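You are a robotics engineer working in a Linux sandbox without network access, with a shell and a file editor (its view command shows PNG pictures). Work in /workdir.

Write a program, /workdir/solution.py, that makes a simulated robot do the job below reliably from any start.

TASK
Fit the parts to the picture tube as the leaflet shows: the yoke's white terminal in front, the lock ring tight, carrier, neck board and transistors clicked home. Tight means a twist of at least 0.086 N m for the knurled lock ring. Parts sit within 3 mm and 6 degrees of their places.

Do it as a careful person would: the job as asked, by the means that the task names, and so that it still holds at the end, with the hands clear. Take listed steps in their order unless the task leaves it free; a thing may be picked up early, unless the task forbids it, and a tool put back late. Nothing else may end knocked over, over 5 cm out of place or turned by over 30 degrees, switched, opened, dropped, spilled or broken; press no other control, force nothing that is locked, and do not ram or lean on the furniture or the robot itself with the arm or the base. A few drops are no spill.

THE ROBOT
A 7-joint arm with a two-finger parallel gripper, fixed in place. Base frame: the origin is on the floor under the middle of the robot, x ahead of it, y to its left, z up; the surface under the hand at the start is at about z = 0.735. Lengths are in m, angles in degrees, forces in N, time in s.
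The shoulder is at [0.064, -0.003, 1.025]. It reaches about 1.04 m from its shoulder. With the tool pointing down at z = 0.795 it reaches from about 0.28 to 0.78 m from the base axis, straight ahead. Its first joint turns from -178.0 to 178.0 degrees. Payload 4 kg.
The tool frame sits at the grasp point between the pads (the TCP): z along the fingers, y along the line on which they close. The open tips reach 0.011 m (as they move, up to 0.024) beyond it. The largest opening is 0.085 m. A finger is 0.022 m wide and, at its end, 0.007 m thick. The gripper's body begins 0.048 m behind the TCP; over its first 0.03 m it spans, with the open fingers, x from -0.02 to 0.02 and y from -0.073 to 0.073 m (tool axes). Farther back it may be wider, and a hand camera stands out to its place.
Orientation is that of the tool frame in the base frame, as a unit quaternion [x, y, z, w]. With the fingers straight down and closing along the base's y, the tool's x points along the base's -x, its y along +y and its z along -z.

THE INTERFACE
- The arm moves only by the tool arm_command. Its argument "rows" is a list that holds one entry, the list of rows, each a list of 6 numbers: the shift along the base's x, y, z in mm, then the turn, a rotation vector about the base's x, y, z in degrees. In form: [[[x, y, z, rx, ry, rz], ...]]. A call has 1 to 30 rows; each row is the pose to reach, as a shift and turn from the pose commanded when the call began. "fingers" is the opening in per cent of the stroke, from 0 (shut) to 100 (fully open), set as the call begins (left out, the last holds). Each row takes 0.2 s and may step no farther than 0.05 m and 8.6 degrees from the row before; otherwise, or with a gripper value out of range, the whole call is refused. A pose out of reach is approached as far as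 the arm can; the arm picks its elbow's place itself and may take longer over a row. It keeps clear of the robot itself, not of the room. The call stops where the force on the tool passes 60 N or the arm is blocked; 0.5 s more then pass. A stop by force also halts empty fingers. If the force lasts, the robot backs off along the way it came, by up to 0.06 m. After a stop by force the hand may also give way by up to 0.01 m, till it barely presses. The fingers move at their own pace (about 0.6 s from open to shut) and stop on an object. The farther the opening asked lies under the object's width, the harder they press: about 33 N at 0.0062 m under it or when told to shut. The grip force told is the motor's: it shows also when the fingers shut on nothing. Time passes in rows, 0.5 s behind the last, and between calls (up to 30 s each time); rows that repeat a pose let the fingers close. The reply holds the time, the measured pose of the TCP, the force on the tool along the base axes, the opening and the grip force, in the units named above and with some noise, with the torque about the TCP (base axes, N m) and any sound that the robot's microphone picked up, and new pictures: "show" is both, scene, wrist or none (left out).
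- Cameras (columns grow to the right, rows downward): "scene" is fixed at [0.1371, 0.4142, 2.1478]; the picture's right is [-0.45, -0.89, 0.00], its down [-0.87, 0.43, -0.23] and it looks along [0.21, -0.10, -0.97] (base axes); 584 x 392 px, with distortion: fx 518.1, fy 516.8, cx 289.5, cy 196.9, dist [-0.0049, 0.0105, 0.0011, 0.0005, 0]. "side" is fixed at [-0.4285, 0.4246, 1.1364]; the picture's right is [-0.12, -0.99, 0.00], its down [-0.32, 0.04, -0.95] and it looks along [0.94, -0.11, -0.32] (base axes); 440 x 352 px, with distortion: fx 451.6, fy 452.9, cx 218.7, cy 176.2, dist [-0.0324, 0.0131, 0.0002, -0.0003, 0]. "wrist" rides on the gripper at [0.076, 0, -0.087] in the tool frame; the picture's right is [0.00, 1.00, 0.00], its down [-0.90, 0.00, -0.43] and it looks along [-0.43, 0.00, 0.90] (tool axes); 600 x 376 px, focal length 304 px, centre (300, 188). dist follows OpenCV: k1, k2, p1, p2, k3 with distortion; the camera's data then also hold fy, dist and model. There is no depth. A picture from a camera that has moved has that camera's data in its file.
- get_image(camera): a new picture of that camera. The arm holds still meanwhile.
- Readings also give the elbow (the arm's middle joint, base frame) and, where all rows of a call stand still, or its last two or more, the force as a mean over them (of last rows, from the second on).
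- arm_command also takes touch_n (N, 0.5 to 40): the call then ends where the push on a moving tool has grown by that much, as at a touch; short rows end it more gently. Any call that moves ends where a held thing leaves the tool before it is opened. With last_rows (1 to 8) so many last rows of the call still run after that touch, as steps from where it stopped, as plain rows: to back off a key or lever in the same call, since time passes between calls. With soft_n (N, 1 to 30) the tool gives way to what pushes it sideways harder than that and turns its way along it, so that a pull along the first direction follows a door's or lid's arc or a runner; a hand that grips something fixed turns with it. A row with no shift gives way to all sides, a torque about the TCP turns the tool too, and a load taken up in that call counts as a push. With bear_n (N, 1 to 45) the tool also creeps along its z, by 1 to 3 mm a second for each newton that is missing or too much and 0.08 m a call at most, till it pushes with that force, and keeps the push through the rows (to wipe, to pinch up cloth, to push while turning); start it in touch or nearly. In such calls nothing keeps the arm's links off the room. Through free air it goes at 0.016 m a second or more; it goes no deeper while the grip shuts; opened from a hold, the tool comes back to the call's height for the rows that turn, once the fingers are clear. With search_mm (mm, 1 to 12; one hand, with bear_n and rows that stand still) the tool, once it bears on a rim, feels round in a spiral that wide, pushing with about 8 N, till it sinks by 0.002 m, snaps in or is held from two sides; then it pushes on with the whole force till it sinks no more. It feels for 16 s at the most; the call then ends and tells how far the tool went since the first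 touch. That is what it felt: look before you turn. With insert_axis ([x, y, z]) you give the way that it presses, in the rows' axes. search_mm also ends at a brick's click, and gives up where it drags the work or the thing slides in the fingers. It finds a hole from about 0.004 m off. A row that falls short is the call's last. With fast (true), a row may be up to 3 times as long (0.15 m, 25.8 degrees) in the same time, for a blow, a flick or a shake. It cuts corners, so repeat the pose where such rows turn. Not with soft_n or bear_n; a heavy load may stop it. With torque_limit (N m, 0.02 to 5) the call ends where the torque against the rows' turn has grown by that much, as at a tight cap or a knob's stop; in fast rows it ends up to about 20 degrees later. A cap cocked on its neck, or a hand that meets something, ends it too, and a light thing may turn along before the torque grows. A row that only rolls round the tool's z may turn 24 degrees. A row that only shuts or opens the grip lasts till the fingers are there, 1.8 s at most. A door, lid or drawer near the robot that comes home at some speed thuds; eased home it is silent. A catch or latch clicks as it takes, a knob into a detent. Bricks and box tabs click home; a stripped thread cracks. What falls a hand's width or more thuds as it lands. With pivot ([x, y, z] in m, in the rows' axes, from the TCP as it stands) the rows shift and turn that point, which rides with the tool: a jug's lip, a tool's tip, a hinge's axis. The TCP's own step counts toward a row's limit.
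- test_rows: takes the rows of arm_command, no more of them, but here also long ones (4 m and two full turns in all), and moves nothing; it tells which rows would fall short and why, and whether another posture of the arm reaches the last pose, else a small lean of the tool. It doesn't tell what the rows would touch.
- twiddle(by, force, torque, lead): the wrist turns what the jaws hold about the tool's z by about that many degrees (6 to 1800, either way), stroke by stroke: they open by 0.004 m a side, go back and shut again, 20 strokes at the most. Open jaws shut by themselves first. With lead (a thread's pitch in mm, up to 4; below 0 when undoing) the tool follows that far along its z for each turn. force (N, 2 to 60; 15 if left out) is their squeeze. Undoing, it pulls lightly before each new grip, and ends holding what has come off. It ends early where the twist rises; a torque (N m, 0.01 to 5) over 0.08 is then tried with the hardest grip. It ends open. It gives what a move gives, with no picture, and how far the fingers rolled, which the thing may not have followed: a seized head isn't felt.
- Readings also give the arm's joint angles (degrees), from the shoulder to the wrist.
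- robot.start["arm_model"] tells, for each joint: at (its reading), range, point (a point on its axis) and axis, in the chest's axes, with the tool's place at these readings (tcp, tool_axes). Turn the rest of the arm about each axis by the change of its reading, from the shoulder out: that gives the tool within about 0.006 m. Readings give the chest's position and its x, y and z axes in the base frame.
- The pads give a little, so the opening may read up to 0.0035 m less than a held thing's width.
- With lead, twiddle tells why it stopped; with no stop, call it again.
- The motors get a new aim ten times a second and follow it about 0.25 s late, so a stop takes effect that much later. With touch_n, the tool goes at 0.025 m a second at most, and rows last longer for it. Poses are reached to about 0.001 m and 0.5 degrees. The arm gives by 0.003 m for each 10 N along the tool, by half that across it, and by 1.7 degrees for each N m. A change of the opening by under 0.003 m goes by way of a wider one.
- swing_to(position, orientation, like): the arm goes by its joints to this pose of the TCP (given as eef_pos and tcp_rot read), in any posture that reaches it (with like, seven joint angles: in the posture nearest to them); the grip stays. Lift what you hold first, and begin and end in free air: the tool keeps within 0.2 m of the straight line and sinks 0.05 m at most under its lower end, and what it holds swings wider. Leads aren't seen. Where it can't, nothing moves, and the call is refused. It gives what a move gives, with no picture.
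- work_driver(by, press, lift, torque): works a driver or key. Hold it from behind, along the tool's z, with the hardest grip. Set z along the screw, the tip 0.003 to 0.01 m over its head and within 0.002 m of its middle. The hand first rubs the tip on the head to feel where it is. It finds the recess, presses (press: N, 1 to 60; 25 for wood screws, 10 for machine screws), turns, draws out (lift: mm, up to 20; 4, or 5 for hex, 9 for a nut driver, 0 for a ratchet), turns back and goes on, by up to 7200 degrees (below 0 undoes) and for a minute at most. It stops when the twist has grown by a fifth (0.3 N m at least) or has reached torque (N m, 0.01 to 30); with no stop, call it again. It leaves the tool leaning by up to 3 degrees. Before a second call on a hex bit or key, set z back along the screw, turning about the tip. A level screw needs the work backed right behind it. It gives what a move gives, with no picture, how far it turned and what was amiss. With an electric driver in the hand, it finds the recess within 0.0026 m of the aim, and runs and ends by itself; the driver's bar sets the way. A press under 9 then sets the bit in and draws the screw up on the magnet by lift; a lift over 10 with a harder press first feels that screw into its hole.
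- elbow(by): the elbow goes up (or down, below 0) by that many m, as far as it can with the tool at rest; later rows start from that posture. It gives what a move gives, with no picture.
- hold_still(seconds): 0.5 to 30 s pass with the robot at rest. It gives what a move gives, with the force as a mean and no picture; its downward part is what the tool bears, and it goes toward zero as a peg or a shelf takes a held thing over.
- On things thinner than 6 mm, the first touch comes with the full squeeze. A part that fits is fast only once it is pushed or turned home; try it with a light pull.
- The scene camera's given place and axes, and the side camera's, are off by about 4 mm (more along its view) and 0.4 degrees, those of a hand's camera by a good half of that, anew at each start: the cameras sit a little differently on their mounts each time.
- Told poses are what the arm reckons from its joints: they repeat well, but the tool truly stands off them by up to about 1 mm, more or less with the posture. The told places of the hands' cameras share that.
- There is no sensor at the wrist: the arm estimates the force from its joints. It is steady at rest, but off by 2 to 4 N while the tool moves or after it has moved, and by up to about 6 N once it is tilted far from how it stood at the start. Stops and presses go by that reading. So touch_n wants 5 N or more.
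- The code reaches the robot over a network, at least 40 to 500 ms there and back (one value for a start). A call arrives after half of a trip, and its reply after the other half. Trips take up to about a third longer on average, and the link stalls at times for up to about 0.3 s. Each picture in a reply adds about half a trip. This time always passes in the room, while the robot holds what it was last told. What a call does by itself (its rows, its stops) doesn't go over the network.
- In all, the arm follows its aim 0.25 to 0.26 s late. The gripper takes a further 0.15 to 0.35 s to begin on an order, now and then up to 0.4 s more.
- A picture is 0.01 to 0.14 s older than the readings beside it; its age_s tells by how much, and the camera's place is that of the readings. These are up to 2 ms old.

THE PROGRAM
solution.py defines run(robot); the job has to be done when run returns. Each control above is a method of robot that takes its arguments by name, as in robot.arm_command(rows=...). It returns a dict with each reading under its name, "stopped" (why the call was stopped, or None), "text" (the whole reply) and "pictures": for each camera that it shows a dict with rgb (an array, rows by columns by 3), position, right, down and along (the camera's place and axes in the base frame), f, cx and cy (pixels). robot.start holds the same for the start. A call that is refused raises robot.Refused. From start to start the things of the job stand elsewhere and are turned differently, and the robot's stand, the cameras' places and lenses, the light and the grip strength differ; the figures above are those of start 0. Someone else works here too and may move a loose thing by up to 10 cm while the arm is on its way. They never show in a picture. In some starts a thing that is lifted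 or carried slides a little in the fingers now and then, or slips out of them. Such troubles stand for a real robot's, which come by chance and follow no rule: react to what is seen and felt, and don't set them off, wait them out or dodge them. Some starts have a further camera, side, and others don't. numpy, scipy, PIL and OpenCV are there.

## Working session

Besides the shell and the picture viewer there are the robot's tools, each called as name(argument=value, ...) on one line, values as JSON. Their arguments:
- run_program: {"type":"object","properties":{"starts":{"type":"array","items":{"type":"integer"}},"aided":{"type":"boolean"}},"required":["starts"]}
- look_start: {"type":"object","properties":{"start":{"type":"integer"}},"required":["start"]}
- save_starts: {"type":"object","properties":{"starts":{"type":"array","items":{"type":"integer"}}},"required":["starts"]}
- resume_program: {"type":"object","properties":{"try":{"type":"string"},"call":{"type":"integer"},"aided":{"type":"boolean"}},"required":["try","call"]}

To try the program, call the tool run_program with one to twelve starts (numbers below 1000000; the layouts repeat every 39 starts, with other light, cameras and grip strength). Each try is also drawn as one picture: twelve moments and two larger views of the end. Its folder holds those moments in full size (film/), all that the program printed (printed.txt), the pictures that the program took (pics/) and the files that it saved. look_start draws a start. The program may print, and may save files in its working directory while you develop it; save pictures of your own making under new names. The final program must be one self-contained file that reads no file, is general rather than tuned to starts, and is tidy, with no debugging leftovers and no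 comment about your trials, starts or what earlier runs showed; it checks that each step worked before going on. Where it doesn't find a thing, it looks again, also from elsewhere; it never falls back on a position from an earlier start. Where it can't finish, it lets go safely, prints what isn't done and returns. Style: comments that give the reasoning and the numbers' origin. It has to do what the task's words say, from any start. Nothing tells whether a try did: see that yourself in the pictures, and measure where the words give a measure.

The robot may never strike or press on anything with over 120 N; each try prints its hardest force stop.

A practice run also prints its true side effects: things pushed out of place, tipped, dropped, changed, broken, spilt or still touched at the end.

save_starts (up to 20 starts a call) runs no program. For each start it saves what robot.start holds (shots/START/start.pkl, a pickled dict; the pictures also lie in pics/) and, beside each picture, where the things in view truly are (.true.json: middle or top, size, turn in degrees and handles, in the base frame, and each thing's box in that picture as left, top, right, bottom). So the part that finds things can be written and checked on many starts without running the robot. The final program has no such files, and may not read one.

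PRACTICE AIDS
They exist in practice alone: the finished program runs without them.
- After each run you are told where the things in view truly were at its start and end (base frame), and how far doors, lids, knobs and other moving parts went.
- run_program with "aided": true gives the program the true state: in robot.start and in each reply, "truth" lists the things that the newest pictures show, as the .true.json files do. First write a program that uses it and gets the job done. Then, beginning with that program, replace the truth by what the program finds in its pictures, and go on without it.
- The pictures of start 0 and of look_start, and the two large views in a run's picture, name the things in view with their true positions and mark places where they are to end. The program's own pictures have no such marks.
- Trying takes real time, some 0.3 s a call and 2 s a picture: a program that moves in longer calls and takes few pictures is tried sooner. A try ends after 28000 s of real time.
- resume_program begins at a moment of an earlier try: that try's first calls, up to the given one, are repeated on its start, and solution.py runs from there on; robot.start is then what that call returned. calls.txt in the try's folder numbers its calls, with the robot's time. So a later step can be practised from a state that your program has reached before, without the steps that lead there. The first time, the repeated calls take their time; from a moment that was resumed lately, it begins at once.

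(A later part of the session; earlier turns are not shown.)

```bash
cd /workdir && sed -n 1,450p solution.py
```

```text
"""Fit yoke, clamp, carrier, rings, neck board and transistors to the picture tube.

Every part is described as a few boxes and pipes.  Fitting the edges of such a model to the wrist
camera's pictures tells where the part lies, how it sits in the fingers and how it sits on the tube.
Each part is looked at from close by, gripped, measured in the hand, lowered by touch and then inspected.
A part that has been moved, has slipped out or sits askew is looked for anew and fitted again.

Lengths are in mm and angles in degrees; a pose is a 4 x 4 matrix.  The tube's frame has its origin on
the floor under the neck, x to the robot's right and y away from the robot, so "in front" is -y.
"""
from collections import namedtuple
from contextlib import suppress
from dataclasses import dataclass
from functools import cached_property
from itertools import product
from operator import itemgetter

import cv2
import numpy as np
from scipy.spatial.transform import Rotation

norm, inv = np.linalg.norm, np.linalg.inv


# ---------------------------------------------------------------------------------------- geometry

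def pose(place=(0, 0, 0), turn=(0, 0, 0)):
    """The pose at a place, turned by a rotation vector."""
    matrix = np.eye(4)
    matrix[:3, :3] = Rotation.from_rotvec(turn, degrees=True).as_matrix()
    matrix[:3, 3] = place
    return matrix


def spin(angle):
    return pose(turn=(0, 0, angle))


def raised(matrix, by):
    return pose((0, 0, by)) @ matrix


def at_least(matrix, height):
    return raised(matrix, max(0, height - matrix[2, 3]))


def turn_of(matrix):
    return Rotation.from_matrix(matrix[:3, :3]).as_rotvec(degrees=True)


def yaw_of(matrix):
    return np.degrees(np.arctan2(matrix[1, 0], matrix[0, 0]))


def tilt_of(matrix):
    return np.degrees(np.arccos(np.clip(matrix[2, 2], -1, 1)))


def alike(one, other):
    """Whether two poses are so near each other that a view from one, or a fit started at one, serves for both."""
    return norm((one - other)[:3, 3]) < 10 and norm(turn_of(one @ inv(other))) < 20


def wrap(angle, period=360):
    return (angle + period / 2) % period - period / 2


def moved(matrix, points):
    return np.asarray(points, float) @ matrix[:3, :3].T + matrix[:3, 3]


def unit(vectors):
    return vectors / (norm(vectors, axis=-1, keepdims=True) + 1e-12)


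def steps(half, step):
    """Values a step apart from -half to half, with 0 among them."""
    return np.arange(-(half // step), half // step + 1) * step


def grid(*axes):
    return np.stack(np.meshgrid(*axes, indexing="ij"), -1).reshape(-1, len(axes)).astype(float)


# ------------------------------------------------------------------------------------------ shapes

# A box has no bore; a pipe stands on the z axis and has one (0 for a rod).  A solid that is not
# sharp only stands in for a curved surface: it hides what is behind it but has no edges to look for.
Solid = namedtuple("Solid", "low high bore colour sharp")
FAR = 250  # from here on a pixel of the wrist camera covers about a millimetre


def box(colour, x, y, z, sharp=True):
    """x, y and z are spans; a single number is a span of that half width about 0."""
    low, high = np.array([span if np.ndim(span) else (-span, span) for span in (x, y, z)], float).T
    return Solid(low, high, None, colour, sharp)


def pipe(colour, bore, radius, z, sharp=True):
    return box(colour, radius, radius, z, sharp)._replace(bore=bore)


def chord(eye, rays, radius):
    """How far along each ray it enters and leaves an endless cylinder about the z axis."""
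    a = (rays[:, :2] ** 2).sum(1) + 1e-12
    b = rays[:, :2] @ eye[:2]
    square = b * b - a * (eye[:2] @ eye[:2] - radius ** 2)
    half = np.where(square > 0, np.sqrt(np.abs(square)), -1e6)
    return (-b - half) / a, (-b + half) / a


class Shape:
    """Edges are sampled at this spacing.  From afar, a shape with fine detail looks like its rough one."""

    def __init__(self, *solids, spacing=2.0, rough=None):
        self.solids, self.rough = solids, rough
        self.low = np.min([s.low for s in solids], 0)
        self.high = np.max([s.high for s in solids], 0)
        self.middle, self.size = (self.low + self.high) / 2, (self.high - self.low).max()
        self.spacing = spacing

    def along(self, low, high):
        count = max(1, int((high - low) / self.spacing))
        return low + (np.arange(count) + 0.5) * (high - low) / count

    @cached_property
    def edges(self):
        """Points on all rims and box edges, and the edges' directions there."""
        points, directions = [], []
        for s in (s for s in self.solids if s.sharp):
            ends = np.transpose([s.low, s.high])
            if s.bore is None:
                for axis in range(3):
                    points.append(grid(*[self.along(*ends[k]) if k == axis else ends[k] for k in range(3)]))
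                    directions.append(np.tile(np.eye(3)[axis], (len(points[-1]), 1)))
                continue
            for radius, z in product({s.bore, s.high[0]} - {0}, ends[2]):
                a = self.along(0, 2 * np.pi * radius) / radius
                points.append(np.stack([radius * np.cos(a), radius * np.sin(a), 0 * a + z], 1))
                directions.append(np.stack([-np.sin(a), np.cos(a), 0 * a], 1))
        return np.concatenate(points), np.concatenate(directions)

    def cast(self, eye, rays):
        """For each unit ray: the distance to the first solid, that solid's colour and which face is hit."""
        depth, colour, face = np.full(len(rays), 1e6), np.full(len(rays), "", "U8"), np.zeros(len(rays), int)
        slope = 1 / np.where(np.abs(rays) < 1e-9, 1e-9, rays).T
        for s in self.solids:
            a, b = (s.low - eye)[:, None] * slope, (s.high - eye)[:, None] * slope
            near, far = np.minimum(a, b), np.maximum(a, b)
            if s.bore is not None:
                near[:2], far[:2] = chord(eye, rays, s.high[0])
            enter, side = near.max(0), near.argmax(0)
            if s.bore:
                first, last = chord(eye, rays, s.bore)
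                hollow = (first < enter) & (enter < last)
                enter, side = np.where(hollow, last, enter), np.where(hollow, 3, side)
            hit = (enter < far.min(0)) & (enter < depth)
            depth[hit], colour[hit], face[hit] = enter[hit], s.colour, side[hit]
        return depth, colour, face

    @cached_property
    def body(self):
        """The round solids, without the tab, lug or terminal."""
        return Shape(*[s for s in self.solids if s.bore is not None])

    @cached_property
    def mark(self):
        """Points all through the solids that are not round."""
        return np.concatenate([grid(*np.linspace(s.low, s.high, 5).T) for s in self.solids if s.bore is None])

    def outline(self, eye):
        """The edge points that an eye sees, their directions and their weights.

        An edge shows where two rays that pass just either side of it meet different things.  A crease or
        step within one colour depends on the light, so it counts less.
        """
        if self.rough and norm(eye) > FAR:
            return self.rough.outline(eye)
        points, directions = ([part] for part in self.edges)
        distance = norm(eye[:2])
        for s in self.solids:
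            radius = s.high[0]
            if s.sharp and s.bore is not None and distance > radius:  # the two lines where sight grazes a pipe
                for a in np.arctan2(eye[1], eye[0]) + np.arccos(radius / distance) * np.array([1, -1]):
                    points.append(grid([radius * np.cos(a)], [radius * np.sin(a)], self.along(s.low[2], s.high[2])))
                    directions.append(np.tile([0.0, 0, 1], (len(points[-1]), 1)))
        points, directions = np.concatenate(points), np.concatenate(directions)
        aside = 0.005 * unit(np.cross(directions, points - eye))
        both = self.cast(eye, unit(np.concatenate([points + aside, points - aside]) - eye))
        depth, colour, face = (values.reshape(2, -1) for values in both)
        crease = (face[0] != face[1]) | (np.abs(depth[0] - depth[1]) > 0.8)
        weight = np.where(colour[0] != colour[1], 1.0, 0.6 * crease)
        seen = (weight > 0) & (np.abs(depth - norm(points - eye, axis=1)).min(0) < 1.5)
        return points[seen], directions[seen], weight[seen]

    def patches(self, eye):
        """Points spread over the faces that an eye sees, and their colours."""
        if self.rough and norm(eye) > FAR:
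            return self.rough.patches(eye)
        spots = self.low + np.random.default_rng(0).random((500, 3)) * (self.high - self.low)
        rays = unit(spots - eye)
        depth, colour, _ = self.cast(eye, rays)
        hit = colour != ""
        return eye + rays[hit] * depth[hit, None], colour[hit]

    def foot(self, place):
        """The height of its lowest point at this place."""
        return moved(place, self.edges[0])[:, 2].min()

    def gap(self, points):
        """How far each point is from the nearest solid.  The hand comes from above, so all under a solid is in it."""
        gaps = []
        for s in self.solids:
            out = np.maximum(np.maximum((s.low - points) * [1, 1, 0], points - s.high), 0)
            if s.bore is not None:
                out[:, 0], out[:, 1] = np.maximum(norm(points[:, :2], axis=1) - s.high[0], 0), 0
            gaps.append(norm(out, axis=1))
        return np.min(gaps, 0)


# Heights above the floor and all sizes below were measured in calibrated pictures of the wrist camera.
# The parts lie on a blue mat: the rings on a peg board, the transistors in foam, the tube in a cradle with a rim.
BENCH, MAT, PEG_BOARD, FOAM, RIM, NECK_TOP = 735, 746, 754, 757.6, 766.4, 951

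CRADLE = [box("cradle", 99.4, 82.4, (750.5, RIM)), box("glass", 84, 68, (766, 790), False)]
NECK = [pipe("glass", 0, 11.3, (838, 939.7)), box("black", 5.35, 3.85, (940, NECK_TOP))]
TUBE = Shape(*CRADLE, *NECK, spacing=3)
MAT_SHAPE = Shape(box("mat", 430, 190, (BENCH, MAT)), spacing=12)
# These three are only there to keep the hand off.
FUNNEL = Shape(box("glass", 84, 68, (766, 800)), box("glass", 62, 52, (800, 820)), pipe("glass", 0, 35, (820, 836)))
TABLE = Shape(box("wood", 2000, 2000, (0, BENCH)))
LEAFLET = Shape(box("white", 235, (0, 30), (0, 300)))

YOKE = Shape(pipe("cream", 11.6, 32, (0, 5)),
             *[pipe("copper", 11.6, 27.4 - 1.3 * k, (5 + 4.65 * k, 9.65 + 4.65 * k), False) for k in range(4)],
             pipe("black", 11.6, 22.9, (23.6, 42)), pipe("cream", 11.6, 21.1, (42, 46)),
             box("white", 11.8, (-26.9, -22), (25.5, 39.7)))
CLAMP = Shape(pipe("metal", 11.6, 17, (0, 10)), box("metal", (15, 23.8), 3.3, (0, 10)),
              box("metal", (18.5, 23.5), (-7, -3.3), (2.5, 7.5), False), spacing=1.5)
CARRIER = Shape(pipe("cream", 11.5, 21, (0, 4)), pipe("cream", 11.5, 14.4, (4, 39)),
                pipe("cream", 11.5, 13.2, (39, 42)))
SPACER = Shape(pipe("white", 15, 20.9, (0, 3)))
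LOCK_RING = Shape(pipe("orange", 14.8, 21, (0, 10)))
SOCKETS = {"red": -22, "green": 0, "blue": 22}  # their x on the board, each behind a label of its colour
BOARD = Shape(box("board", 33, 26, (10.4, 12)), box("cream", 11.8, 10.3, (0, 10.4)),
              box("black", 14.5, (16, 24), (12, 21.3)),
              *[box("black", (x - 6.55, x + 6.55), (-10.1, -1.9), (12, 18.2)) for x in SOCKETS.values()],
              *[box(colour, (x - 8, x + 8), (-24, -18), (12, 12.1)) for colour, x in SOCKETS.items()])


def magnet_ring(colour):
    return Shape(pipe(colour, 15, 20.8, (0, 3)),
                 *[box(colour, 3.9, y, (0, 3)) for y in ((-27, -20), (20, 27))], spacing=1.5)


def transistor(colour):
    """Four fins on a web, and a plug."""
    fins = [box(colour, (x - 0.85, x + 0.85), 5.8, (6.2, 26)) for x in np.linspace(-6.15, 6.15, 4)]
    plug = box("plug", 4.4, 1.7, (0.7, 6.2))
    return Shape(*fins, box(colour, 6.15, 2.3, (6.2, 26)), plug, spacing=1.5,
                 rough=Shape(box(colour, 6.4, 5, (6, 26)), spacing=1))


# ------------------------------------------------------------------------------------------- parts

# heading: where the camera's side of the hand points in the frame (the fingers close across it); frame: the part's
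# own, unless the pads are off its axis or come from its underside; cost: how much less sure this grip is.
Grip = namedtuple("Grip", "heading width frame cost")
ROUGH = 30  # the cost of a grip that is only good for righting a fallen part


def grips(width, headings, play=(0,), frame=pose(), cost=0):
    return [Grip(heading + side * off, width, frame, cost + off / 4)
            for heading in headings for off in play for side in ({1, -1} if off else {1})]


def from_below(shape, width, headings):
    return grips(width, headings, frame=pose((0, 0, shape.high[2]), (180, 0, 0)), cost=ROUGH)


@dataclass(eq=False)
class Part:
    name: str
    shape: Shape
    seat: tuple  # where its foot belongs in the tube's frame
    period: int  # it looks the same after a turn by this much; 0 if round
    grips: list
    tips: tuple  # the fingertips' height over its foot, best first
    level: float = MAT  # the height of its foot as laid out
    holder: Shape = None  # what it is laid out on, if not the mat
    clicks: bool = False
    angular: bool = False
    reversible: bool = False  # it is the same either way up
    thread: float = 0  # how far it has to be screwed down

    @property
    def marked(self):
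        """Whether it is round but for a mark (a tab, lug or terminal) that alone tells its turn."""
        return self.period and not self.angular

    @property
    def stands(self):
        """Whether it stands upright on the mat; a transistor's plug is too thin for that."""
        return not (self.holder and self.clicks)

    @property
    def tilts(self):
        """How it can lie after a fall: propped up, on its side unless it is too thin for that, or on its head.

        A ring propped on the mat's edge, 11 high, leans by about 28; a flange tips a round part a little past 90.
        """
        return [28] + [90 if self.angular else 97] * int(self.shape.high[2] > 5) + [180] * (not self.reversible)

    def spread(self, across, along, tilt, turn):
        """A spread for fit; a mark is too small to turn a round part by, which is left to best_turn."""
        return [across, across, along, tilt, tilt, turn if self.angular else 0.01]


def leaflet():
    """The parts in the leaflet's order.  Each shape is drawn the way round that the leaflet shows.

    The yoke rests on the tube's funnel at 838 and each further part on the one before; the board sits on the
    neck's plug.  A grip's width is the part's own where the pads meet it.
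    """
    all_round = range(0, 360, 15)
    peg = Shape(box("wood", 36, 46, (-18, -10)), pipe("wood", 0, 17, (-10, 3)))
    foam = Shape(box("foam", 19, 19, (-6, 5.6)))
    # The play of a grip is how far the hand may turn before a pad meets the tab, lug or terminal.
    # A yoke on its side may have its terminal under a pad, and is then up to 52 wide.
    holds = grips(46, (90, 270), (0, 15, 30)) + grips(51, all_round, cost=ROUGH) + from_below(YOKE, 64, all_round[::2])
    parts = [Part("yoke", YOKE, (0, 0, 838), 360, holds, (36, 38.5))]
    holds = grips(34, (0, 180), (0, 12, 24, 36, 48)) + grips(40.8, (90, 270), frame=pose((3.4, 0, 0)), cost=25)
    parts.append(Part("clamp", CLAMP, (0, 0, 884), 360, holds, (1.5, 3.5, 5.5), reversible=True))
    holds = grips(28.8, all_round) + from_below(CARRIER, 42, all_round[::2])
    parts.append(Part("carrier", CARRIER, (0, 0, 894), 0, holds, (27, 31), clicks=True))
    magnets = {colour: magnet_ring(colour) for colour in ("black", "red", "blue")}
    for k, colour in enumerate("black black white red red white blue blue".split()):
        if colour in magnets:
            name, shape, period = f"{colour} magnet ring", magnets[colour], 180
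            holds = grips(42, (90, 270), (0, 12, 24, 36)) + grips(54, (0, 180), cost=15)
        else:
            name, shape, period, holds = "white spacer", SPACER, 0, grips(42, all_round)
        parts.append(Part(name, shape, (0, 0, 898 + 3 * k), period, holds, (-3.5, -2, 0.8), 764, peg, reversible=True))
    parts.append(Part("lock ring", LOCK_RING, (0, 0, 922), 0, grips(42, all_round), (2, 4), reversible=True, thread=6))
    holds = grips(52, (0, 180)) + grips(66, (90, 270), cost=10)
    holds += from_below(BOARD, 52, (0, 180)) + from_below(BOARD, 66, (90, 270))
    parts.append(Part("neck board", BOARD, (0, 0, 942), 360, holds, (4, 6), clicks=True, angular=True))
    for colour, x in SOCKETS.items():
        shape = transistor(colour)
        holds = grips(12, (0, 180)) + grips(14, (90, 270), cost=10)
        holds += from_below(shape, 12, (0, 180)) + from_below(shape, 14, (90, 270))
        for side in range(0, 360, 90):  # one that lies along a wall is taken by its ends, the tips 3 past its axis
            frame = spin(side) @ pose((0, 0, 13.35), (90, 0, 0)) @ pose((0, 0, -18))
            holds += grips(25.3, (0, 180), frame=frame, cost=2 * ROUGH)
        parts.append(Part(f"{colour} transistor", shape, (x, -6, 954.5), 180, holds, (12, 7, 15, 3), 752, foam,
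                          clicks=True, angular=True))
    return parts


# ------------------------------------------------------------------------------------------ vision

LIKELY = 0.22  # the least merit taken for a part; one in plain view gets 0.5 to 0.85, a blurred one less
FAINT = 4.0  # the slope, in levels a pixel, at which an edge stands out from the grain of a picture

# Hue as log(red / green) and log(blue / green) with grey at 0, then the range of log brightness.  All are
# taken relative to the mat in the same camera, which cancels the light's and the camera's cast.
COLOURS = {"mat": (-0.14, 0.15, -1.2, 0.3), "cradle": (-0.25, -0.15, -1.8, -0.2), "glass": (0, 0, -1.6, 0),
           "black": (0.04, -0.02, -3, -0.7), "white": (0, 0, -0.9, 1), "cream": (0.02, -0.07, -1.4, 1),
           "metal": (0, 0, -1.5, 1), "copper": (0.43, -0.33, -2, -0.6), "board": (0.3, -0.47, -1.6, 0),
           "orange": (0.45, -0.6, -1.8, 0.1), "red": (0.95, -0.04, -2.2, 0.1), "green": (-0.66, -0.52, -2.4, 0.1),
           "blue": (-0.26, 0.65, -2.2, 0.1), "plug": (0.04, 0, -2.2, -0.3)}


def fingertip(opening):
    """How far the fingertips reach beyond the TCP: their linkage's arc, from 24 shut to 11 wide open."""
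    return np.interp(opening, [0, 12, 28, 42, 52, 66, 85], [24.1, 24.3, 23.9, 22.6, 20.6, 17.7, 11.3])


def lookup(image, pixels):
    """The image's values at any array of pixels, interpolated; 0 outside."""
    flat = np.asarray(pixels, np.float32).reshape(-1, 2)
    padded = np.resize(flat, (len(flat) // 512 + 1, 512, 2))
    values = cv2.remap(image, padded, None, cv2.INTER_LINEAR).reshape(-1, *image.shape[2:])
    return values[:len(flat)].reshape(*np.shape(pixels)[:-1], *image.shape[2:])


class Lens:
    """What is learnt about the wrist camera: how it sits off its told place, and its colour cast."""

    def __init__(self):
        self.offset = np.eye(4)
        self.mat_colour = None


class View:
    """One picture of the wrist camera."""

    def __init__(self, picture, tool, opening, lens):
        self.rgb, self.focal = picture["rgb"], picture["f"]
        self.centre = np.array([picture["cx"], picture["cy"]]) - 0.5  # pixel middles lie at half numbers
        axes = np.stack([picture["right"], picture["down"], picture["along"]], 1)
        self.told = pose(np.array(picture["position"]) * 1000, Rotation.from_matrix(axes).as_rotvec(degrees=True))
        self.tool, self.opening, self.lens = tool, opening, lens
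        self.maps = {}

    @property
    def camera(self):
        return self.told @ self.lens.offset

    def pixels(self, points):
        camera = self.camera
        local = (points - camera[:3, 3]) @ camera[:3, :3]
        return local[..., :2] / np.maximum(local[..., 2:], 1) * self.focal + self.centre

    def on_level(self, pixels, height):
        """Where the rays through these pixels meet a level plane."""
        camera = self.camera
        rays = np.insert((pixels - self.centre) / self.focal, 2, 1, axis=-1) @ camera[:3, :3].T
        return camera[:3, 3] + rays * (height - camera[2, 3]) / np.minimum(rays[..., 2:], -1e-3)

    def eye(self, place):
        return moved(inv(place), self.camera[:3, 3])

    @cached_property
    def smooth(self):
        # The root evens out the contrast of edges in light and in shade.
        return cv2.GaussianBlur(16 * np.sqrt(self.rgb.astype(np.float32) + 4), (0, 0), 0.7)

    @cached_property
    def tones(self):
        """Each pixel's hue and brightness, in the measure of COLOURS."""
        logs = np.log((cv2.GaussianBlur(self.rgb, (0, 0), 0.7) + 10.0) / (self.lens.mat_colour + 10))
        return np.dstack([logs[..., ::2] - logs[..., 1:2] + COLOURS["mat"][:2], logs.mean(2)])

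    @cached_property
    def fingers(self):
        """A mask of the fingers, their links and the picture's margin; the sizes are the gripper's, plus about 1."""
        mask = np.ones(self.rgb.shape[:2], np.uint8)
        mask[3:-3, 3:-3] = 0
        half, tip = self.opening / 2, fingertip(self.opening)
        for side in (1, -1):
            pad = grid([-11.5, 11.5], [half - 1, half + 8], [tip + 1, tip - 38])
            back = grid([-11.5, 11.5], [half + 8, half + 15], [tip - 22, tip - 38])
            joint, palm = grid([-14, 14], [half - 1, half + 20], [tip - 36]), grid([-20, 20], [8, 73], [-48])
            for corners in (np.concatenate([pad, back]), np.concatenate([joint, palm])):
                pixels = self.pixels(moved(self.tool, corners * [1, side, 1]))
                cv2.fillConvexPoly(mask, cv2.convexHull(np.round(pixels).astype(np.int32)), 1)
        return 1 - mask.astype(np.float32)

    @cached_property
```

run_program(starts=[1001,1002,1003,1004,1005,1006,1007,1008,1009,1010,1011,1012], aided=false)

```text
start 1001: the program ran to its end; ended at 934 s after 277 calls; force stops 0; side effects: none; picture: runs/043_start1001/film.png
truly, at the start (base frame, m): picture tube middle [0.507, -0.02, 0.848], turned -90.0 degrees; deflection yoke middle [0.427, -0.205, 0.769], turned -125.0 degrees; yoke clamp middle [0.588, -0.204, 0.751], turned -18.0 degrees; black magnet ring middle [0.542, 0.29, 0.765], turned -90.0 degrees; black magnet ring middle [0.452, 0.22, 0.765], turned -90.0 degrees; white spacer ring middle [0.452, 0.36, 0.765], turned -90.0 degrees; red magnet ring middle [0.542, 0.15, 0.765], turned -90.0 degrees; red magnet ring middle [0.452, 0.29, 0.765], turned -90.0 degrees; white spacer ring middle [0.542,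 0.22, 0.765], turned -90.0 degrees; blue magnet ring middle [0.452, 0.15, 0.765], turned -90.0 degrees; blue magnet ring middle [0.542, 0.36, 0.765], turned -90.0 degrees; ring carrier middle [0.447, -0.288, 0.767], turned -90.0 degrees; knurled lock ring middle [0.552, -0.288, 0.751], turned -90.0 degrees; neck board middle [0.565, -0.403, 0.757], turned 53.0 degrees; red gun transistor middle [0.475, -0.385, 0.765], turned -90.0 degrees; green gun transistor middle [0.399, -0.385, 0.765], turned -90.0 degrees
truly, at the end (base frame, m): picture tube middle [0.507, -0.02, 0.848], turned -90.0 degrees; deflection yoke middle [0.508, -0.02, 0.861], turned -90.0 degrees; yoke clamp middle [0.508, -0.024, 0.889], turned -90.0 degrees; black magnet ring middle [0.508, -0.02, 0.9], turned -90.0 degrees; black magnet ring middle [0.508, -0.02, 0.903], turned -90.0 degrees; white spacer ring middle [0.508, -0.02, 0.915], turned -68.0 degrees; red magnet ring middle [0.508, -0.02, 0.909], turned -90.0 degrees; white spacer ring middle [0.508, -0.02, 0.906], turned -90.0 degrees; blue magnet ring middle [0.508, -0.02, 0.921], turned -89.0 degrees; blue magnet ring middle [0.507, -0.019, 0.918], turned -90.0 degrees; ring carrier middle [0.507, -0.02, 0.915], turned -90.0 degrees; knurled lock ring middle [0.507, -0.02, 0.927], turned -110.0 degrees; neck board middle [0.507, -0.02, 0.953], turned -90.0 degrees; red gun transistor middle [0.501, 0.001, 0.968], turned -89.0 degrees; green gun transistor middle [0.501, -0.02, 0.968], turned -89.0 degrees; blue gun transistor middle [0.501, -0.043, 0.968], turned -90.0 degrees

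start 1002: the program ran to its end; ended at 906 s after 326 calls; force stops 0; side effects: none; picture: runs/043_start1002/film.png
truly, at the start (base frame, m): picture tube middle [0.514, 0.415, 0.848], turned -45.0 degrees; deflection yoke middle [0.588, 0.228, 0.769], turned -80.0 degrees; yoke clamp middle [0.421, 0.324, 0.751], turned -126.0 degrees; black magnet ring middle [0.319, 0.659, 0.765], turned -45.0 degrees; black magnet ring middle [0.305, 0.546, 0.765], turned -45.0 degrees; white spacer ring middle [0.206, 0.645, 0.765], turned -45.0 degrees; red magnet ring middle [0.418, 0.56, 0.765], turned -45.0 degrees; red magnet ring middle [0.256, 0.595, 0.765], turned -45.0 degrees; white spacer ring middle [0.369, 0.61, 0.765], turned -45.0 degrees; blue magnet ring middle [0.355, 0.497, 0.765], turned -45.0 degrees; blue magnet ring middle [0.27, 0.709, 0.765], turned -45.0 degrees; ring carrier middle [0.661, 0.183, 0.767], turned -45.0 degrees; knurled lock ring middle [0.735, 0.258, 0.751], turned -45.0 degrees; neck board middle [0.804, 0.189, 0.757], turned -45.0 degrees; red gun transistor middle [0.749, 0.135, 0.765], turned -45.0 degrees; green gun transistor middle [0.696, 0.081, 0.765], turned -45.0 degrees
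truly, at the end (base frame, m): picture tube middle [0.514, 0.415, 0.848], turned -45.0 degrees; deflection yoke middle [0.514, 0.416, 0.861], turned -45.0 degrees; yoke clamp middle [0.516, 0.413, 0.889], turned -46.0 degrees; black magnet ring middle [0.514, 0.416, 0.9], turned -48.0 degrees; black magnet ring middle [0.514, 0.415, 0.903], turned -42.0 degrees; white spacer ring middle [0.514, 0.415, 0.906], turned -27.0 degrees; red magnet ring middle [0.514, 0.416, 0.912], turned -44.0 degrees; red magnet ring middle [0.514, 0.415, 0.909], turned -45.0 degrees; white spacer ring middle [0.514, 0.416, 0.915], turned -44.0 degrees; blue magnet ring middle [0.514, 0.416, 0.921], turned -46.0 degrees; blue magnet ring middle [0.514, 0.416, 0.918], turned -44.0 degrees; ring carrier middle [0.514, 0.415, 0.915], turned -45.0 degrees; knurled lock ring middle [0.514, 0.415, 0.927], turned -57.0 degrees; neck board middle [0.514, 0.415, 0.953], turned -45.0 degrees; red gun transistor middle [0.494, 0.426, 0.968], turned -45.0 degrees; green gun transistor middle [0.51, 0.411, 0.968], turned -44.0 degrees
clamp: the fingers did not close on it

start 1003: the program ran to its end; ended at 921 s after 319 calls; force stops 0; side effects: none; picture: runs/043_start1003/film.png
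truly, at the start (base frame, m): picture tube middle [0.535, 0.388, 0.848], turned -45.0 degrees; deflection yoke middle [0.61, 0.201, 0.769], turned -80.0 degrees; yoke clamp middle [0.831, 0.061, 0.747], turned -83.0 degrees; black magnet ring middle [0.339, 0.631, 0.765], turned -45.0 degrees; black magnet ring middle [0.326, 0.518, 0.765], turned -45.0 degrees; white spacer ring middle [0.226, 0.616, 0.765], turned -45.0 degrees; red magnet ring middle [0.439, 0.532, 0.765], turned -45.0 degrees; red magnet ring middle [0.276, 0.567, 0.765], turned -45.0 degrees; white spacer ring middle [0.389, 0.582, 0.765], turned -45.0 degrees; blue magnet ring middle [0.375, 0.468, 0.765], turned -45.0 degrees; blue magnet ring middle [0.289, 0.68, 0.765], turned -45.0 degrees; ring carrier middle [0.683, 0.157, 0.767], turned -45.0 degrees; knurled lock ring middle [0.757, 0.231, 0.751], turned -45.0 degrees; neck board middle [0.826, 0.163, 0.757], turned -45.0 degrees; red gun transistor middle [0.771, 0.108, 0.765], turned -45.0 degrees; green gun transistor middle [0.718, 0.054, 0.765], turned -45.0 degrees
truly, at the end (base frame, m): picture tube middle [0.535, 0.388, 0.848], turned -45.0 degrees; deflection yoke middle [0.535, 0.388, 0.861], turned -45.0 degrees; yoke clamp middle [0.538, 0.386, 0.889], turned -45.0 degrees; black magnet ring middle [0.535, 0.388, 0.9], turned -44.0 degrees; black magnet ring middle [0.535, 0.388, 0.903], turned -44.0 degrees; white spacer ring middle [0.535, 0.388, 0.906], turned -44.0 degrees; red magnet ring middle [0.535, 0.388, 0.912], turned -45.0 degrees; red magnet ring middle [0.535, 0.388, 0.909], turned -44.0 degrees; white spacer ring middle [0.535, 0.388, 0.915], turned -61.0 degrees; blue magnet ring middle [0.534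, 0.388, 0.918], turned -43.0 degrees; blue magnet ring middle [0.535, 0.388, 0.921], turned -45.0 degrees; ring carrier middle [0.535, 0.388, 0.915], turned -44.0 degrees; knurled lock ring middle [0.535, 0.388, 0.927], turned -55.0 degrees; neck board middle [0.535, 0.388, 0.953], turned -44.0 degrees; red gun transistor middle [0.515, 0.399, 0.968], turned -44.0 degrees; green gun transistor middle [0.531, 0.384, 0.968], turned -43.0 degrees
clamp: it needs a new grip
blue magnet ring: stopped in row 10: the held thing left the tool; the commanded pose is now the measured one

start 1004: the program ran to its end; ended at 957 s after 308 calls; force stops 0; side effects: none; picture: runs/043_start1004/film.png
truly, at the start (base frame, m): picture tube middle [0.372, 0.415, 0.848], turned -45.0 degrees; deflection yoke middle [0.447, 0.228, 0.769], turned -80.0 degrees; yoke clamp middle [0.742, 0.128, 0.74], turned 167.0 degrees; black magnet ring middle [0.178, 0.659, 0.765], turned -45.0 degrees; black magnet ring middle [0.164, 0.546, 0.765], turned -45.0 degrees; white spacer ring middle [0.065, 0.645, 0.765], turned -45.0 degrees; red magnet ring middle [0.277, 0.56, 0.765], turned -45.0 degrees; red magnet ring middle [0.114, 0.595, 0.765], turned -45.0 degrees; white spacer ring middle [0.227, 0.61, 0.765], turned -45.0 degrees; blue magnet ring middle [0.213, 0.496, 0.765], turned -45.0 degrees; blue magnet ring middle [0.128, 0.709, 0.765], turned -45.0 degrees; ring carrier middle [0.52, 0.183, 0.767], turned -45.0 degrees; knurled lock ring middle [0.594, 0.258, 0.751], turned -45.0 degrees; neck board middle [0.662, 0.189, 0.757], turned -45.0 degrees; red gun transistor middle [0.608, 0.135, 0.765], turned -45.0 degrees; green gun transistor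 middle [0.554, 0.081, 0.765], turned -45.0 degrees
truly, at the end (base frame, m): picture tube middle [0.373, 0.415, 0.848], turned -45.0 degrees; deflection yoke middle [0.373, 0.416, 0.861], turned -45.0 degrees; yoke clamp middle [0.375, 0.413, 0.889], turned -46.0 degrees; black magnet ring middle [0.373, 0.415, 0.9], turned -45.0 degrees; black magnet ring middle [0.373, 0.415, 0.903], turned -46.0 degrees; white spacer ring middle [0.373, 0.415, 0.906], turned -46.0 degrees; red magnet ring middle [0.373, 0.415, 0.912], turned -46.0 degrees; red magnet ring middle [0.373, 0.415, 0.909], turned -46.0 degrees; white spacer ring middle [0.373, 0.415, 0.915], turned -46.0 degrees; blue magnet ring middle [0.372, 0.416, 0.921], turned -45.0 degrees; blue magnet ring middle [0.372, 0.416, 0.918], turned -45.0 degrees; ring carrier middle [0.373, 0.415, 0.915], turned -45.0 degrees; knurled lock ring middle [0.373, 0.415, 0.927], turned -54.0 degrees; neck board middle [0.373, 0.415, 0.953], turned -45.0 degrees; red gun transistor middle [0.353, 0.426, 0.968], turned -45.0 degrees; green gun transistor middle [0.368, 0.411, 0.968], turned -44.0 degrees

start 1005: the program ran to its end; ended at 823 s after 296 calls; force stops 0; side effects: none; picture: runs/043_start1005/film.png
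truly, at the start (base frame, m): picture tube middle [0.526, 0.318, 0.848], turned -46.0 degrees; deflection yoke middle [0.599, 0.13, 0.769], turned -81.0 degrees; yoke clamp middle [0.844, 0.153, 0.751], turned 86.0 degrees; black magnet ring middle [0.334, 0.564, 0.765], turned -46.0 degrees; black magnet ring middle [0.319, 0.451, 0.765], turned -46.0 degrees; white spacer ring middle [0.221, 0.551, 0.765], turned -46.0 degrees; red magnet ring middle [0.432, 0.464, 0.765], turned -46.0 degrees; red magnet ring middle [0.27, 0.501, 0.765], turned -46.0 degrees; white spacer ring middle [0.383, 0.514, 0.765], turned -46.0 degrees; blue magnet ring middle [0.368, 0.401, 0.765], turned -46.0 degrees; blue magnet ring middle [0.285, 0.614, 0.765], turned -46.0 degrees; ring carrier middle [0.671, 0.085, 0.767], turned -46.0 degrees; knurled lock ring middle [0.73, 0.148, 0.751], turned 43.0 degrees; neck board middle [0.814, 0.09, 0.757], turned -46.0 degrees; red gun transistor middle [0.759, 0.036, 0.765], turned -46.0 degrees; green gun transistor middle [0.705, -0.018, 0.765], turned -46.0 degrees
truly, at the end (base frame, m): picture tube middle [0.526, 0.318, 0.848], turned -46.0 degrees; deflection yoke middle [0.527, 0.319, 0.861], turned -46.0 degrees; yoke clamp middle [0.529, 0.315, 0.889], turned -49.0 degrees; black magnet ring middle [0.526, 0.318, 0.9], turned -46.0 degrees; black magnet ring middle [0.526, 0.318, 0.903], turned -46.0 degrees; white spacer ring middle [0.526, 0.318, 0.906], turned -46.0 degrees; red magnet ring middle [0.527, 0.318, 0.912], turned -45.0 degrees; red magnet ring middle [0.526, 0.319, 0.909], turned -46.0 degrees; white spacer ring middle [0.526, 0.318, 0.915], turned -45.0 degrees; blue magnet ring middle [0.527, 0.319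, 0.921], turned -46.0 degrees; blue magnet ring middle [0.526, 0.319, 0.918], turned -47.0 degrees; ring carrier middle [0.526, 0.318, 0.915], turned -46.0 degrees; knurled lock ring middle [0.526, 0.318, 0.927], turned 33.0 degrees; neck board middle [0.526, 0.318, 0.953], turned -45.0 degrees; red gun transistor middle [0.506, 0.33, 0.968], turned -45.0 degrees; green gun transistor middle [0.522, 0.314, 0.968], turned -44.0 degrees

start 1006: the program ran to its end; ended at 902 s after 312 calls; force stops 0; side effects: none; picture: runs/043_start1006/film.png
truly, at the start (base frame, m): picture tube middle [0.507, -0.02, 0.848], turned -90.0 degrees; deflection yoke middle [0.427, -0.205, 0.769], turned -125.0 degrees; yoke clamp middle [0.345, -0.386, 0.751], turned 58.0 degrees; black magnet ring middle [0.542, 0.29, 0.765], turned -90.0 degrees; black magnet ring middle [0.452, 0.22, 0.765], turned -90.0 degrees; white spacer ring middle [0.452, 0.36, 0.765], turned -90.0 degrees; red magnet ring middle [0.542, 0.15, 0.765], turned -90.0 degrees; red magnet ring middle [0.452, 0.29, 0.765], turned -90.0 degrees; white spacer ring middle [0.542, 0.22, 0.765], turned -90.0 degrees; blue magnet ring middle [0.452, 0.15, 0.765], turned -90.0 degrees; blue magnet ring middle [0.542, 0.36, 0.765], turned -90.0 degrees; ring carrier middle [0.447, -0.288, 0.767], turned -90.0 degrees; knurled lock ring middle [0.538, -0.293, 0.751], turned -75.0 degrees; neck board middle [0.552, -0.385, 0.757], turned -90.0 degrees; red gun transistor middle [0.475, -0.385, 0.765], turned -90.0 degrees; green gun transistor middle [0.399, -0.385, 0.765], turned -90.0 degrees
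truly, at the end (base frame, m): picture tube middle [0.507, -0.02, 0.848], turned -90.0 degrees; deflection yoke middle [0.507, -0.02, 0.861], turned -90.0 degrees; yoke clamp middle [0.507, -0.024, 0.889], turned -91.0 degrees; black magnet ring middle [0.507, -0.02, 0.9], turned -91.0 degrees; black magnet ring middle [0.507, -0.021, 0.903], turned -90.0 degrees; white spacer ring middle [0.507, -0.021, 0.915], turned -90.0 degrees; red magnet ring middle [0.507, -0.02, 0.912], turned -90.0 degrees; red magnet ring middle [0.507, -0.021, 0.909], turned -90.0 degrees; white spacer ring middle [0.507, -0.021, 0.906], turned -90.0 degrees; blue magnet ring middle [0.507, -0.02, 0.921], turned -91.0 degrees; blue magnet ring middle [0.507, -0.02, 0.918], turned -91.0 degrees; ring carrier middle [0.507, -0.02, 0.915], turned -90.0 degrees; knurled lock ring middle [0.507, -0.02, 0.927], turned -93.0 degrees; neck board middle [0.507, -0.02, 0.953], turned -90.0 degrees; red gun transistor middle [0.501, 0.001, 0.968], turned -90.0 degrees; green gun transistor middle [0.501, -0.02, 0.968], turned -90.0 degrees

start 1007: the program ran to its end; ended at 1029 s after 326 calls; force stops 0; side effects: none; picture: runs/043_start1007/film.png
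truly, at the start (base frame, m): picture tube middle [0.518, 0.395, 0.848], turned -45.0 degrees; deflection yoke middle [0.592, 0.208, 0.769], turned -80.0 degrees; yoke clamp middle [0.811, 0.28, 0.751], turned 132.0 degrees; black magnet ring middle [0.324, 0.639, 0.765], turned -45.0 degrees; black magnet ring middle [0.309, 0.526, 0.765], turned -45.0 degrees; white spacer ring middle [0.211, 0.625, 0.765], turned -45.0 degrees; red magnet ring middle [0.423, 0.54, 0.765], turned -45.0 degrees; red magnet ring middle [0.26, 0.576, 0.765], turned -45.0 degrees; white spacer ring middle [0.373, 0.59, 0.765], turned -45.0 degrees; blue magnet ring middle [0.359, 0.477, 0.765], turned -45.0 degrees; blue magnet ring middle [0.274, 0.689, 0.765], turned -45.0 degrees; ring carrier middle [0.664, 0.163, 0.767], turned -45.0 degrees; knurled lock ring middle [0.739, 0.237, 0.751], turned -45.0 degrees; neck board middle [0.807, 0.168, 0.757], turned -45.0 degrees; red gun transistor middle [0.753, 0.114, 0.765], turned -45.0 degrees; green gun transistor middle [0.699, 0.06, 0.765], turned -45.0 degrees
truly, at the end (base frame, m): picture tube middle [0.518, 0.395, 0.848], turned -45.0 degrees; deflection yoke middle [0.518, 0.395, 0.861], turned -45.0 degrees; yoke clamp middle [0.52, 0.393, 0.889], turned -47.0 degrees; black magnet ring middle [0.518, 0.395, 0.9], turned -45.0 degrees; black magnet ring middle [0.518, 0.395, 0.903], turned -45.0 degrees; white spacer ring middle [0.518, 0.395, 0.906], turned -45.0 degrees; red magnet ring middle [0.518, 0.395, 0.912], turned -46.0 degrees; red magnet ring middle [0.518, 0.395, 0.909], turned -46.0 degrees; white spacer ring middle [0.517, 0.395, 0.915], turned -27.0 degrees; blue magnet ring middle [0.518, 0.395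, 0.918], turned -44.0 degrees; blue magnet ring middle [0.518, 0.395, 0.921], turned -46.0 degrees; ring carrier middle [0.518, 0.395, 0.915], turned -45.0 degrees; knurled lock ring middle [0.518, 0.395, 0.927], turned -57.0 degrees; neck board middle [0.518, 0.395, 0.953], turned -45.0 degrees; red gun transistor middle [0.498, 0.407, 0.968], turned -44.0 degrees; green gun transistor middle [0.514, 0.391, 0.968], turned -44.0 degrees
clamp: it needs a new grip
white spacer: stopped in row 12: the held thing left the tool; the commanded pose is now the measured one

start 1008: the program ran to its end; ended at 1211 s after 362 calls; force stops 0; side effects: none; picture: runs/043_start1008/film.png
truly, at the start (base frame, m): picture tube middle [0.5, 0.281, 0.848], turned -45.0 degrees; deflection yoke middle [0.572, 0.093, 0.769], turned -80.0 degrees; yoke clamp middle [0.814, 0.126, 0.751], turned -59.0 degrees; black magnet ring middle [0.307, 0.526, 0.765], turned -45.0 degrees; black magnet ring middle [0.292, 0.413, 0.765], turned -45.0 degrees; white spacer ring middle [0.194, 0.513, 0.765], turned -45.0 degrees; red magnet ring middle [0.406, 0.427, 0.765], turned -45.0 degrees; red magnet ring middle [0.243, 0.463, 0.765], turned -45.0 degrees; white spacer ring middle [0.356, 0.476, 0.765], turned -45.0 degrees; blue magnet ring middle [0.341, 0.363, 0.765], turned -45.0 degrees; blue magnet ring middle [0.258, 0.576, 0.765], turned -45.0 degrees; ring carrier middle [0.645, 0.048, 0.767], turned -45.0 degrees; knurled lock ring middle [0.723, 0.142, 0.751], turned -167.0 degrees; neck board middle [0.788, 0.052, 0.757], turned -45.0 degrees; red gun transistor middle [0.733, -0.002, 0.765], turned -45.0 degrees; green gun transistor middle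 [0.679, -0.055, 0.765], turned -45.0 degrees
truly, at the end (base frame, m): picture tube middle [0.5, 0.281, 0.848], turned -45.0 degrees; deflection yoke middle [0.5, 0.281, 0.861], turned -47.0 degrees; yoke clamp middle [0.501, 0.277, 0.889], turned -80.0 degrees; black magnet ring middle [0.5, 0.281, 0.9], turned 110.0 degrees; black magnet ring middle [0.5, 0.281, 0.903], turned 110.0 degrees; white spacer ring middle [0.5, 0.281, 0.906], turned 110.0 degrees; red magnet ring middle [0.5, 0.281, 0.912], turned 107.0 degrees; red magnet ring middle [0.501, 0.281, 0.909], turned 111.0 degrees; white spacer ring middle [0.5, 0.28, 0.915], turned 107.0 degrees; blue magnet ring middle [0.5, 0.28, 0.918], turned 107.0 degrees; blue magnet ring middle [0.5, 0.281, 0.921], turned 107.0 degrees; ring carrier middle [0.5, 0.281, 0.915], turned 110.0 degrees; knurled lock ring middle [0.5, 0.281, 0.927], turned 3.0 degrees; neck board middle [0.5, 0.281, 0.953], turned -45.0 degrees; red gun transistor middle [0.481, 0.292, 0.968], turned -46.0 degrees; green gun transistor middle [0.496, 0.277, 0.968], turned -45.0 degrees

start 1009: the program ran to its end; ended at 885 s after 288 calls; force stops 0; side effects: none; picture: runs/043_start1009/film.png
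truly, at the start (base frame, m): picture tube middle [0.479, 0.309, 0.848], turned -45.0 degrees; deflection yoke middle [0.553, 0.122, 0.769], turned -80.0 degrees; yoke clamp middle [0.759, -0.033, 0.746], turned -93.0 degrees; black magnet ring middle [0.284, 0.553, 0.765], turned -45.0 degrees; black magnet ring middle [0.27, 0.44, 0.765], turned -45.0 degrees; white spacer ring middle [0.171, 0.539, 0.765], turned -45.0 degrees; red magnet ring middle [0.383, 0.454, 0.765], turned -45.0 degrees; red magnet ring middle [0.22, 0.489, 0.765], turned -45.0 degrees; white spacer ring middle [0.334, 0.504, 0.765], turned -45.0 degrees; blue magnet ring middle [0.319, 0.39, 0.765], turned -45.0 degrees; blue magnet ring middle [0.235, 0.603, 0.765], turned -45.0 degrees; ring carrier middle [0.626, 0.077, 0.767], turned -45.0 degrees; knurled lock ring middle [0.702, 0.166, 0.751], turned 15.0 degrees; neck board middle [0.769, 0.083, 0.757], turned -45.0 degrees; red gun transistor middle [0.714, 0.029, 0.765], turned -45.0 degrees; green gun transistor middle [0.66, -0.025, 0.765], turned -45.0 degrees
truly, at the end (base frame, m): picture tube middle [0.479, 0.309, 0.848], turned -45.0 degrees; deflection yoke middle [0.479, 0.31, 0.861], turned -45.0 degrees; yoke clamp middle [0.481, 0.307, 0.889], turned -47.0 degrees; black magnet ring middle [0.479, 0.31, 0.9], turned -45.0 degrees; black magnet ring middle [0.479, 0.31, 0.903], turned -45.0 degrees; white spacer ring middle [0.479, 0.31, 0.906], turned -45.0 degrees; red magnet ring middle [0.479, 0.309, 0.912], turned -46.0 degrees; red magnet ring middle [0.479, 0.31, 0.909], turned -45.0 degrees; white spacer ring middle [0.479, 0.309, 0.915], turned -46.0 degrees; blue magnet ring middle [0.479, 0.309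, 0.918], turned -46.0 degrees; blue magnet ring middle [0.479, 0.31, 0.921], turned -45.0 degrees; ring carrier middle [0.479, 0.309, 0.915], turned -61.0 degrees; knurled lock ring middle [0.479, 0.309, 0.927], turned 1.0 degrees; neck board middle [0.479, 0.309, 0.953], turned -45.0 degrees; red gun transistor middle [0.459, 0.32, 0.968], turned -44.0 degrees; green gun transistor middle [0.475, 0.305, 0.968], turned -44.0 degrees

start 1010: the program ran to its end; ended at 870 s after 310 calls; force stops 0; side effects: none; picture: runs/043_start1010/film.png
truly, at the start (base frame, m): picture tube middle [0.443, 0.415, 0.848], turned -45.0 degrees; deflection yoke middle [0.518, 0.228, 0.769], turned -80.0 degrees; yoke clamp middle [0.818, 0.192, 0.751], turned -147.0 degrees; black magnet ring middle [0.249, 0.659, 0.765], turned -45.0 degrees; black magnet ring middle [0.235, 0.546, 0.765], turned -45.0 degrees; white spacer ring middle [0.136, 0.645, 0.765], turned -45.0 degrees; red magnet ring middle [0.348, 0.56, 0.765], turned -45.0 degrees; red magnet ring middle [0.185, 0.595, 0.765], turned -45.0 degrees; white spacer ring middle [0.298, 0.61, 0.765], turned -45.0 degrees; blue magnet ring middle [0.284, 0.497, 0.765], turned -45.0 degrees; blue magnet ring middle [0.199, 0.709, 0.765], turned -45.0 degrees; ring carrier middle [0.59, 0.183, 0.767], turned -45.0 degrees; knurled lock ring middle [0.682, 0.248, 0.751], turned -36.0 degrees; neck board middle [0.733, 0.189, 0.757], turned -45.0 degrees; red gun transistor middle [0.679, 0.135, 0.765], turned -45.0 degrees; green gun transistor middle [0.625, 0.081, 0.765], turned -45.0 degrees
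truly, at the end (base frame, m): picture tube middle [0.443, 0.415, 0.848], turned -45.0 degrees; deflection yoke middle [0.444, 0.416, 0.861], turned -45.0 degrees; yoke clamp middle [0.446, 0.413, 0.889], turned -45.0 degrees; black magnet ring middle [0.444, 0.415, 0.9], turned -43.0 degrees; black magnet ring middle [0.443, 0.416, 0.903], turned -45.0 degrees; white spacer ring middle [0.443, 0.416, 0.906], turned -45.0 degrees; red magnet ring middle [0.443, 0.416, 0.912], turned -45.0 degrees; red magnet ring middle [0.443, 0.416, 0.909], turned -45.0 degrees; white spacer ring middle [0.444, 0.415, 0.915], turned -44.0 degrees; blue magnet ring middle [0.443, 0.416, 0.921], turned -43.0 degrees; blue magnet ring middle [0.443, 0.416, 0.918], turned -44.0 degrees; ring carrier middle [0.443, 0.415, 0.915], turned -45.0 degrees; knurled lock ring middle [0.443, 0.415, 0.927], turned -48.0 degrees; neck board middle [0.443, 0.415, 0.953], turned -45.0 degrees; red gun transistor middle [0.424, 0.426, 0.968], turned -44.0 degrees; green gun transistor middle [0.439, 0.411, 0.968], turned -45.0 degrees

start 1011: the program ran to its end; ended at 884 s after 293 calls; force stops 0; side effects: none; picture: runs/043_start1011/film.png
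truly, at the start (base frame, m): picture tube middle [0.514, 0.274, 0.848], turned -45.0 degrees; deflection yoke middle [0.588, 0.086, 0.769], turned -80.0 degrees; yoke clamp middle [0.866, 0.084, 0.751], turned 52.0 degrees; black magnet ring middle [0.32, 0.518, 0.765], turned -45.0 degrees; black magnet ring middle [0.305, 0.404, 0.765], turned -45.0 degrees; white spacer ring middle [0.206, 0.503, 0.765], turned -45.0 degrees; red magnet ring middle [0.419, 0.419, 0.765], turned -45.0 degrees; red magnet ring middle [0.256, 0.454, 0.765], turned -45.0 degrees; white spacer ring middle [0.369, 0.468, 0.765], turned -45.0 degrees; blue magnet ring middle [0.355, 0.355, 0.765], turned -45.0 degrees; blue magnet ring middle [0.27, 0.567, 0.765], turned -45.0 degrees; ring carrier middle [0.661, 0.042, 0.767], turned -45.0 degrees; knurled lock ring middle [0.735, 0.116, 0.751], turned -45.0 degrees; neck board middle [0.804, 0.047, 0.757], turned -45.0 degrees; red gun transistor middle [0.75, -0.007, 0.765], turned -45.0 degrees; green gun transistor middle [0.696, -0.061, 0.765], turned -45.0 degrees
truly, at the end (base frame, m): picture tube middle [0.514, 0.274, 0.848], turned -45.0 degrees; deflection yoke middle [0.515, 0.274, 0.861], turned -45.0 degrees; yoke clamp middle [0.517, 0.271, 0.889], turned -44.0 degrees; black magnet ring middle [0.514, 0.274, 0.9], turned -45.0 degrees; black magnet ring middle [0.515, 0.273, 0.903], turned -45.0 degrees; white spacer ring middle [0.515, 0.274, 0.906], turned -44.0 degrees; red magnet ring middle [0.514, 0.274, 0.912], turned -45.0 degrees; red magnet ring middle [0.514, 0.274, 0.909], turned -44.0 degrees; white spacer ring middle [0.514, 0.274, 0.915], turned -45.0 degrees; blue magnet ring middle [0.514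, 0.274, 0.921], turned -45.0 degrees; blue magnet ring middle [0.514, 0.274, 0.918], turned -45.0 degrees; ring carrier middle [0.514, 0.274, 0.915], turned -45.0 degrees; knurled lock ring middle [0.514, 0.274, 0.927], turned -57.0 degrees; neck board middle [0.514, 0.274, 0.953], turned -45.0 degrees; red gun transistor middle [0.495, 0.285, 0.968], turned -46.0 degrees; green gun transistor middle [0.51, 0.27, 0.968], turned -45.0 degrees

start 1012: the program ran to its end; ended at 867 s after 319 calls; force stops 0; side effects: none; picture: runs/043_start1012/film.png
truly, at the start (base frame, m): picture tube middle [0.479, 0.451, 0.848], turned -45.0 degrees; deflection yoke middle [0.553, 0.263, 0.769], turned -80.0 degrees; yoke clamp middle [0.635, 0.375, 0.751], turned -39.0 degrees; black magnet ring middle [0.284, 0.694, 0.765], turned -45.0 degrees; black magnet ring middle [0.27, 0.581, 0.765], turned -45.0 degrees; white spacer ring middle [0.171, 0.68, 0.765], turned -45.0 degrees; red magnet ring middle [0.383, 0.596, 0.765], turned -45.0 degrees; red magnet ring middle [0.22, 0.631, 0.765], turned -45.0 degrees; white spacer ring middle [0.333, 0.645, 0.765], turned -45.0 degrees; blue magnet ring middle [0.319, 0.532, 0.765], turned -45.0 degrees; blue magnet ring middle [0.234, 0.744, 0.765], turned -45.0 degrees; ring carrier middle [0.626, 0.219, 0.767], turned -45.0 degrees; knurled lock ring middle [0.7, 0.293, 0.751], turned -45.0 degrees; neck board middle [0.769, 0.224, 0.757], turned -45.0 degrees; red gun transistor middle [0.714, 0.17, 0.765], turned -45.0 degrees; green gun transistor middle [0.66, 0.116, 0.765], turned -45.0 degrees
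truly, at the end (base frame, m): picture tube middle [0.479, 0.451, 0.848], turned -45.0 degrees; deflection yoke middle [0.479, 0.451, 0.861], turned -44.0 degrees; yoke clamp middle [0.482, 0.449, 0.889], turned -45.0 degrees; black magnet ring middle [0.479, 0.451, 0.9], turned -45.0 degrees; black magnet ring middle [0.479, 0.451, 0.903], turned -45.0 degrees; white spacer ring middle [0.479, 0.451, 0.906], turned -45.0 degrees; red magnet ring middle [0.479, 0.451, 0.909], turned -46.0 degrees; red magnet ring middle [0.479, 0.451, 0.912], turned -46.0 degrees; white spacer ring middle [0.478, 0.451, 0.915], turned -45.0 degrees; blue magnet ring middle [0.479, 0.451, 0.921], turned -45.0 degrees; blue magnet ring middle [0.478, 0.451, 0.918], turned -45.0 degrees; ring carrier middle [0.479, 0.451, 0.915], turned -45.0 degrees; knurled lock ring middle [0.479, 0.451, 0.927], turned -57.0 degrees; neck board middle [0.479, 0.451, 0.953], turned -45.0 degrees; red gun transistor middle [0.459, 0.462, 0.968], turned -45.0 degrees; green gun transistor middle [0.474, 0.447, 0.968], turned -45.0 degrees
yoke: stopped in row 8: the held thing left the tool; the commanded pose is now the measured one
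```

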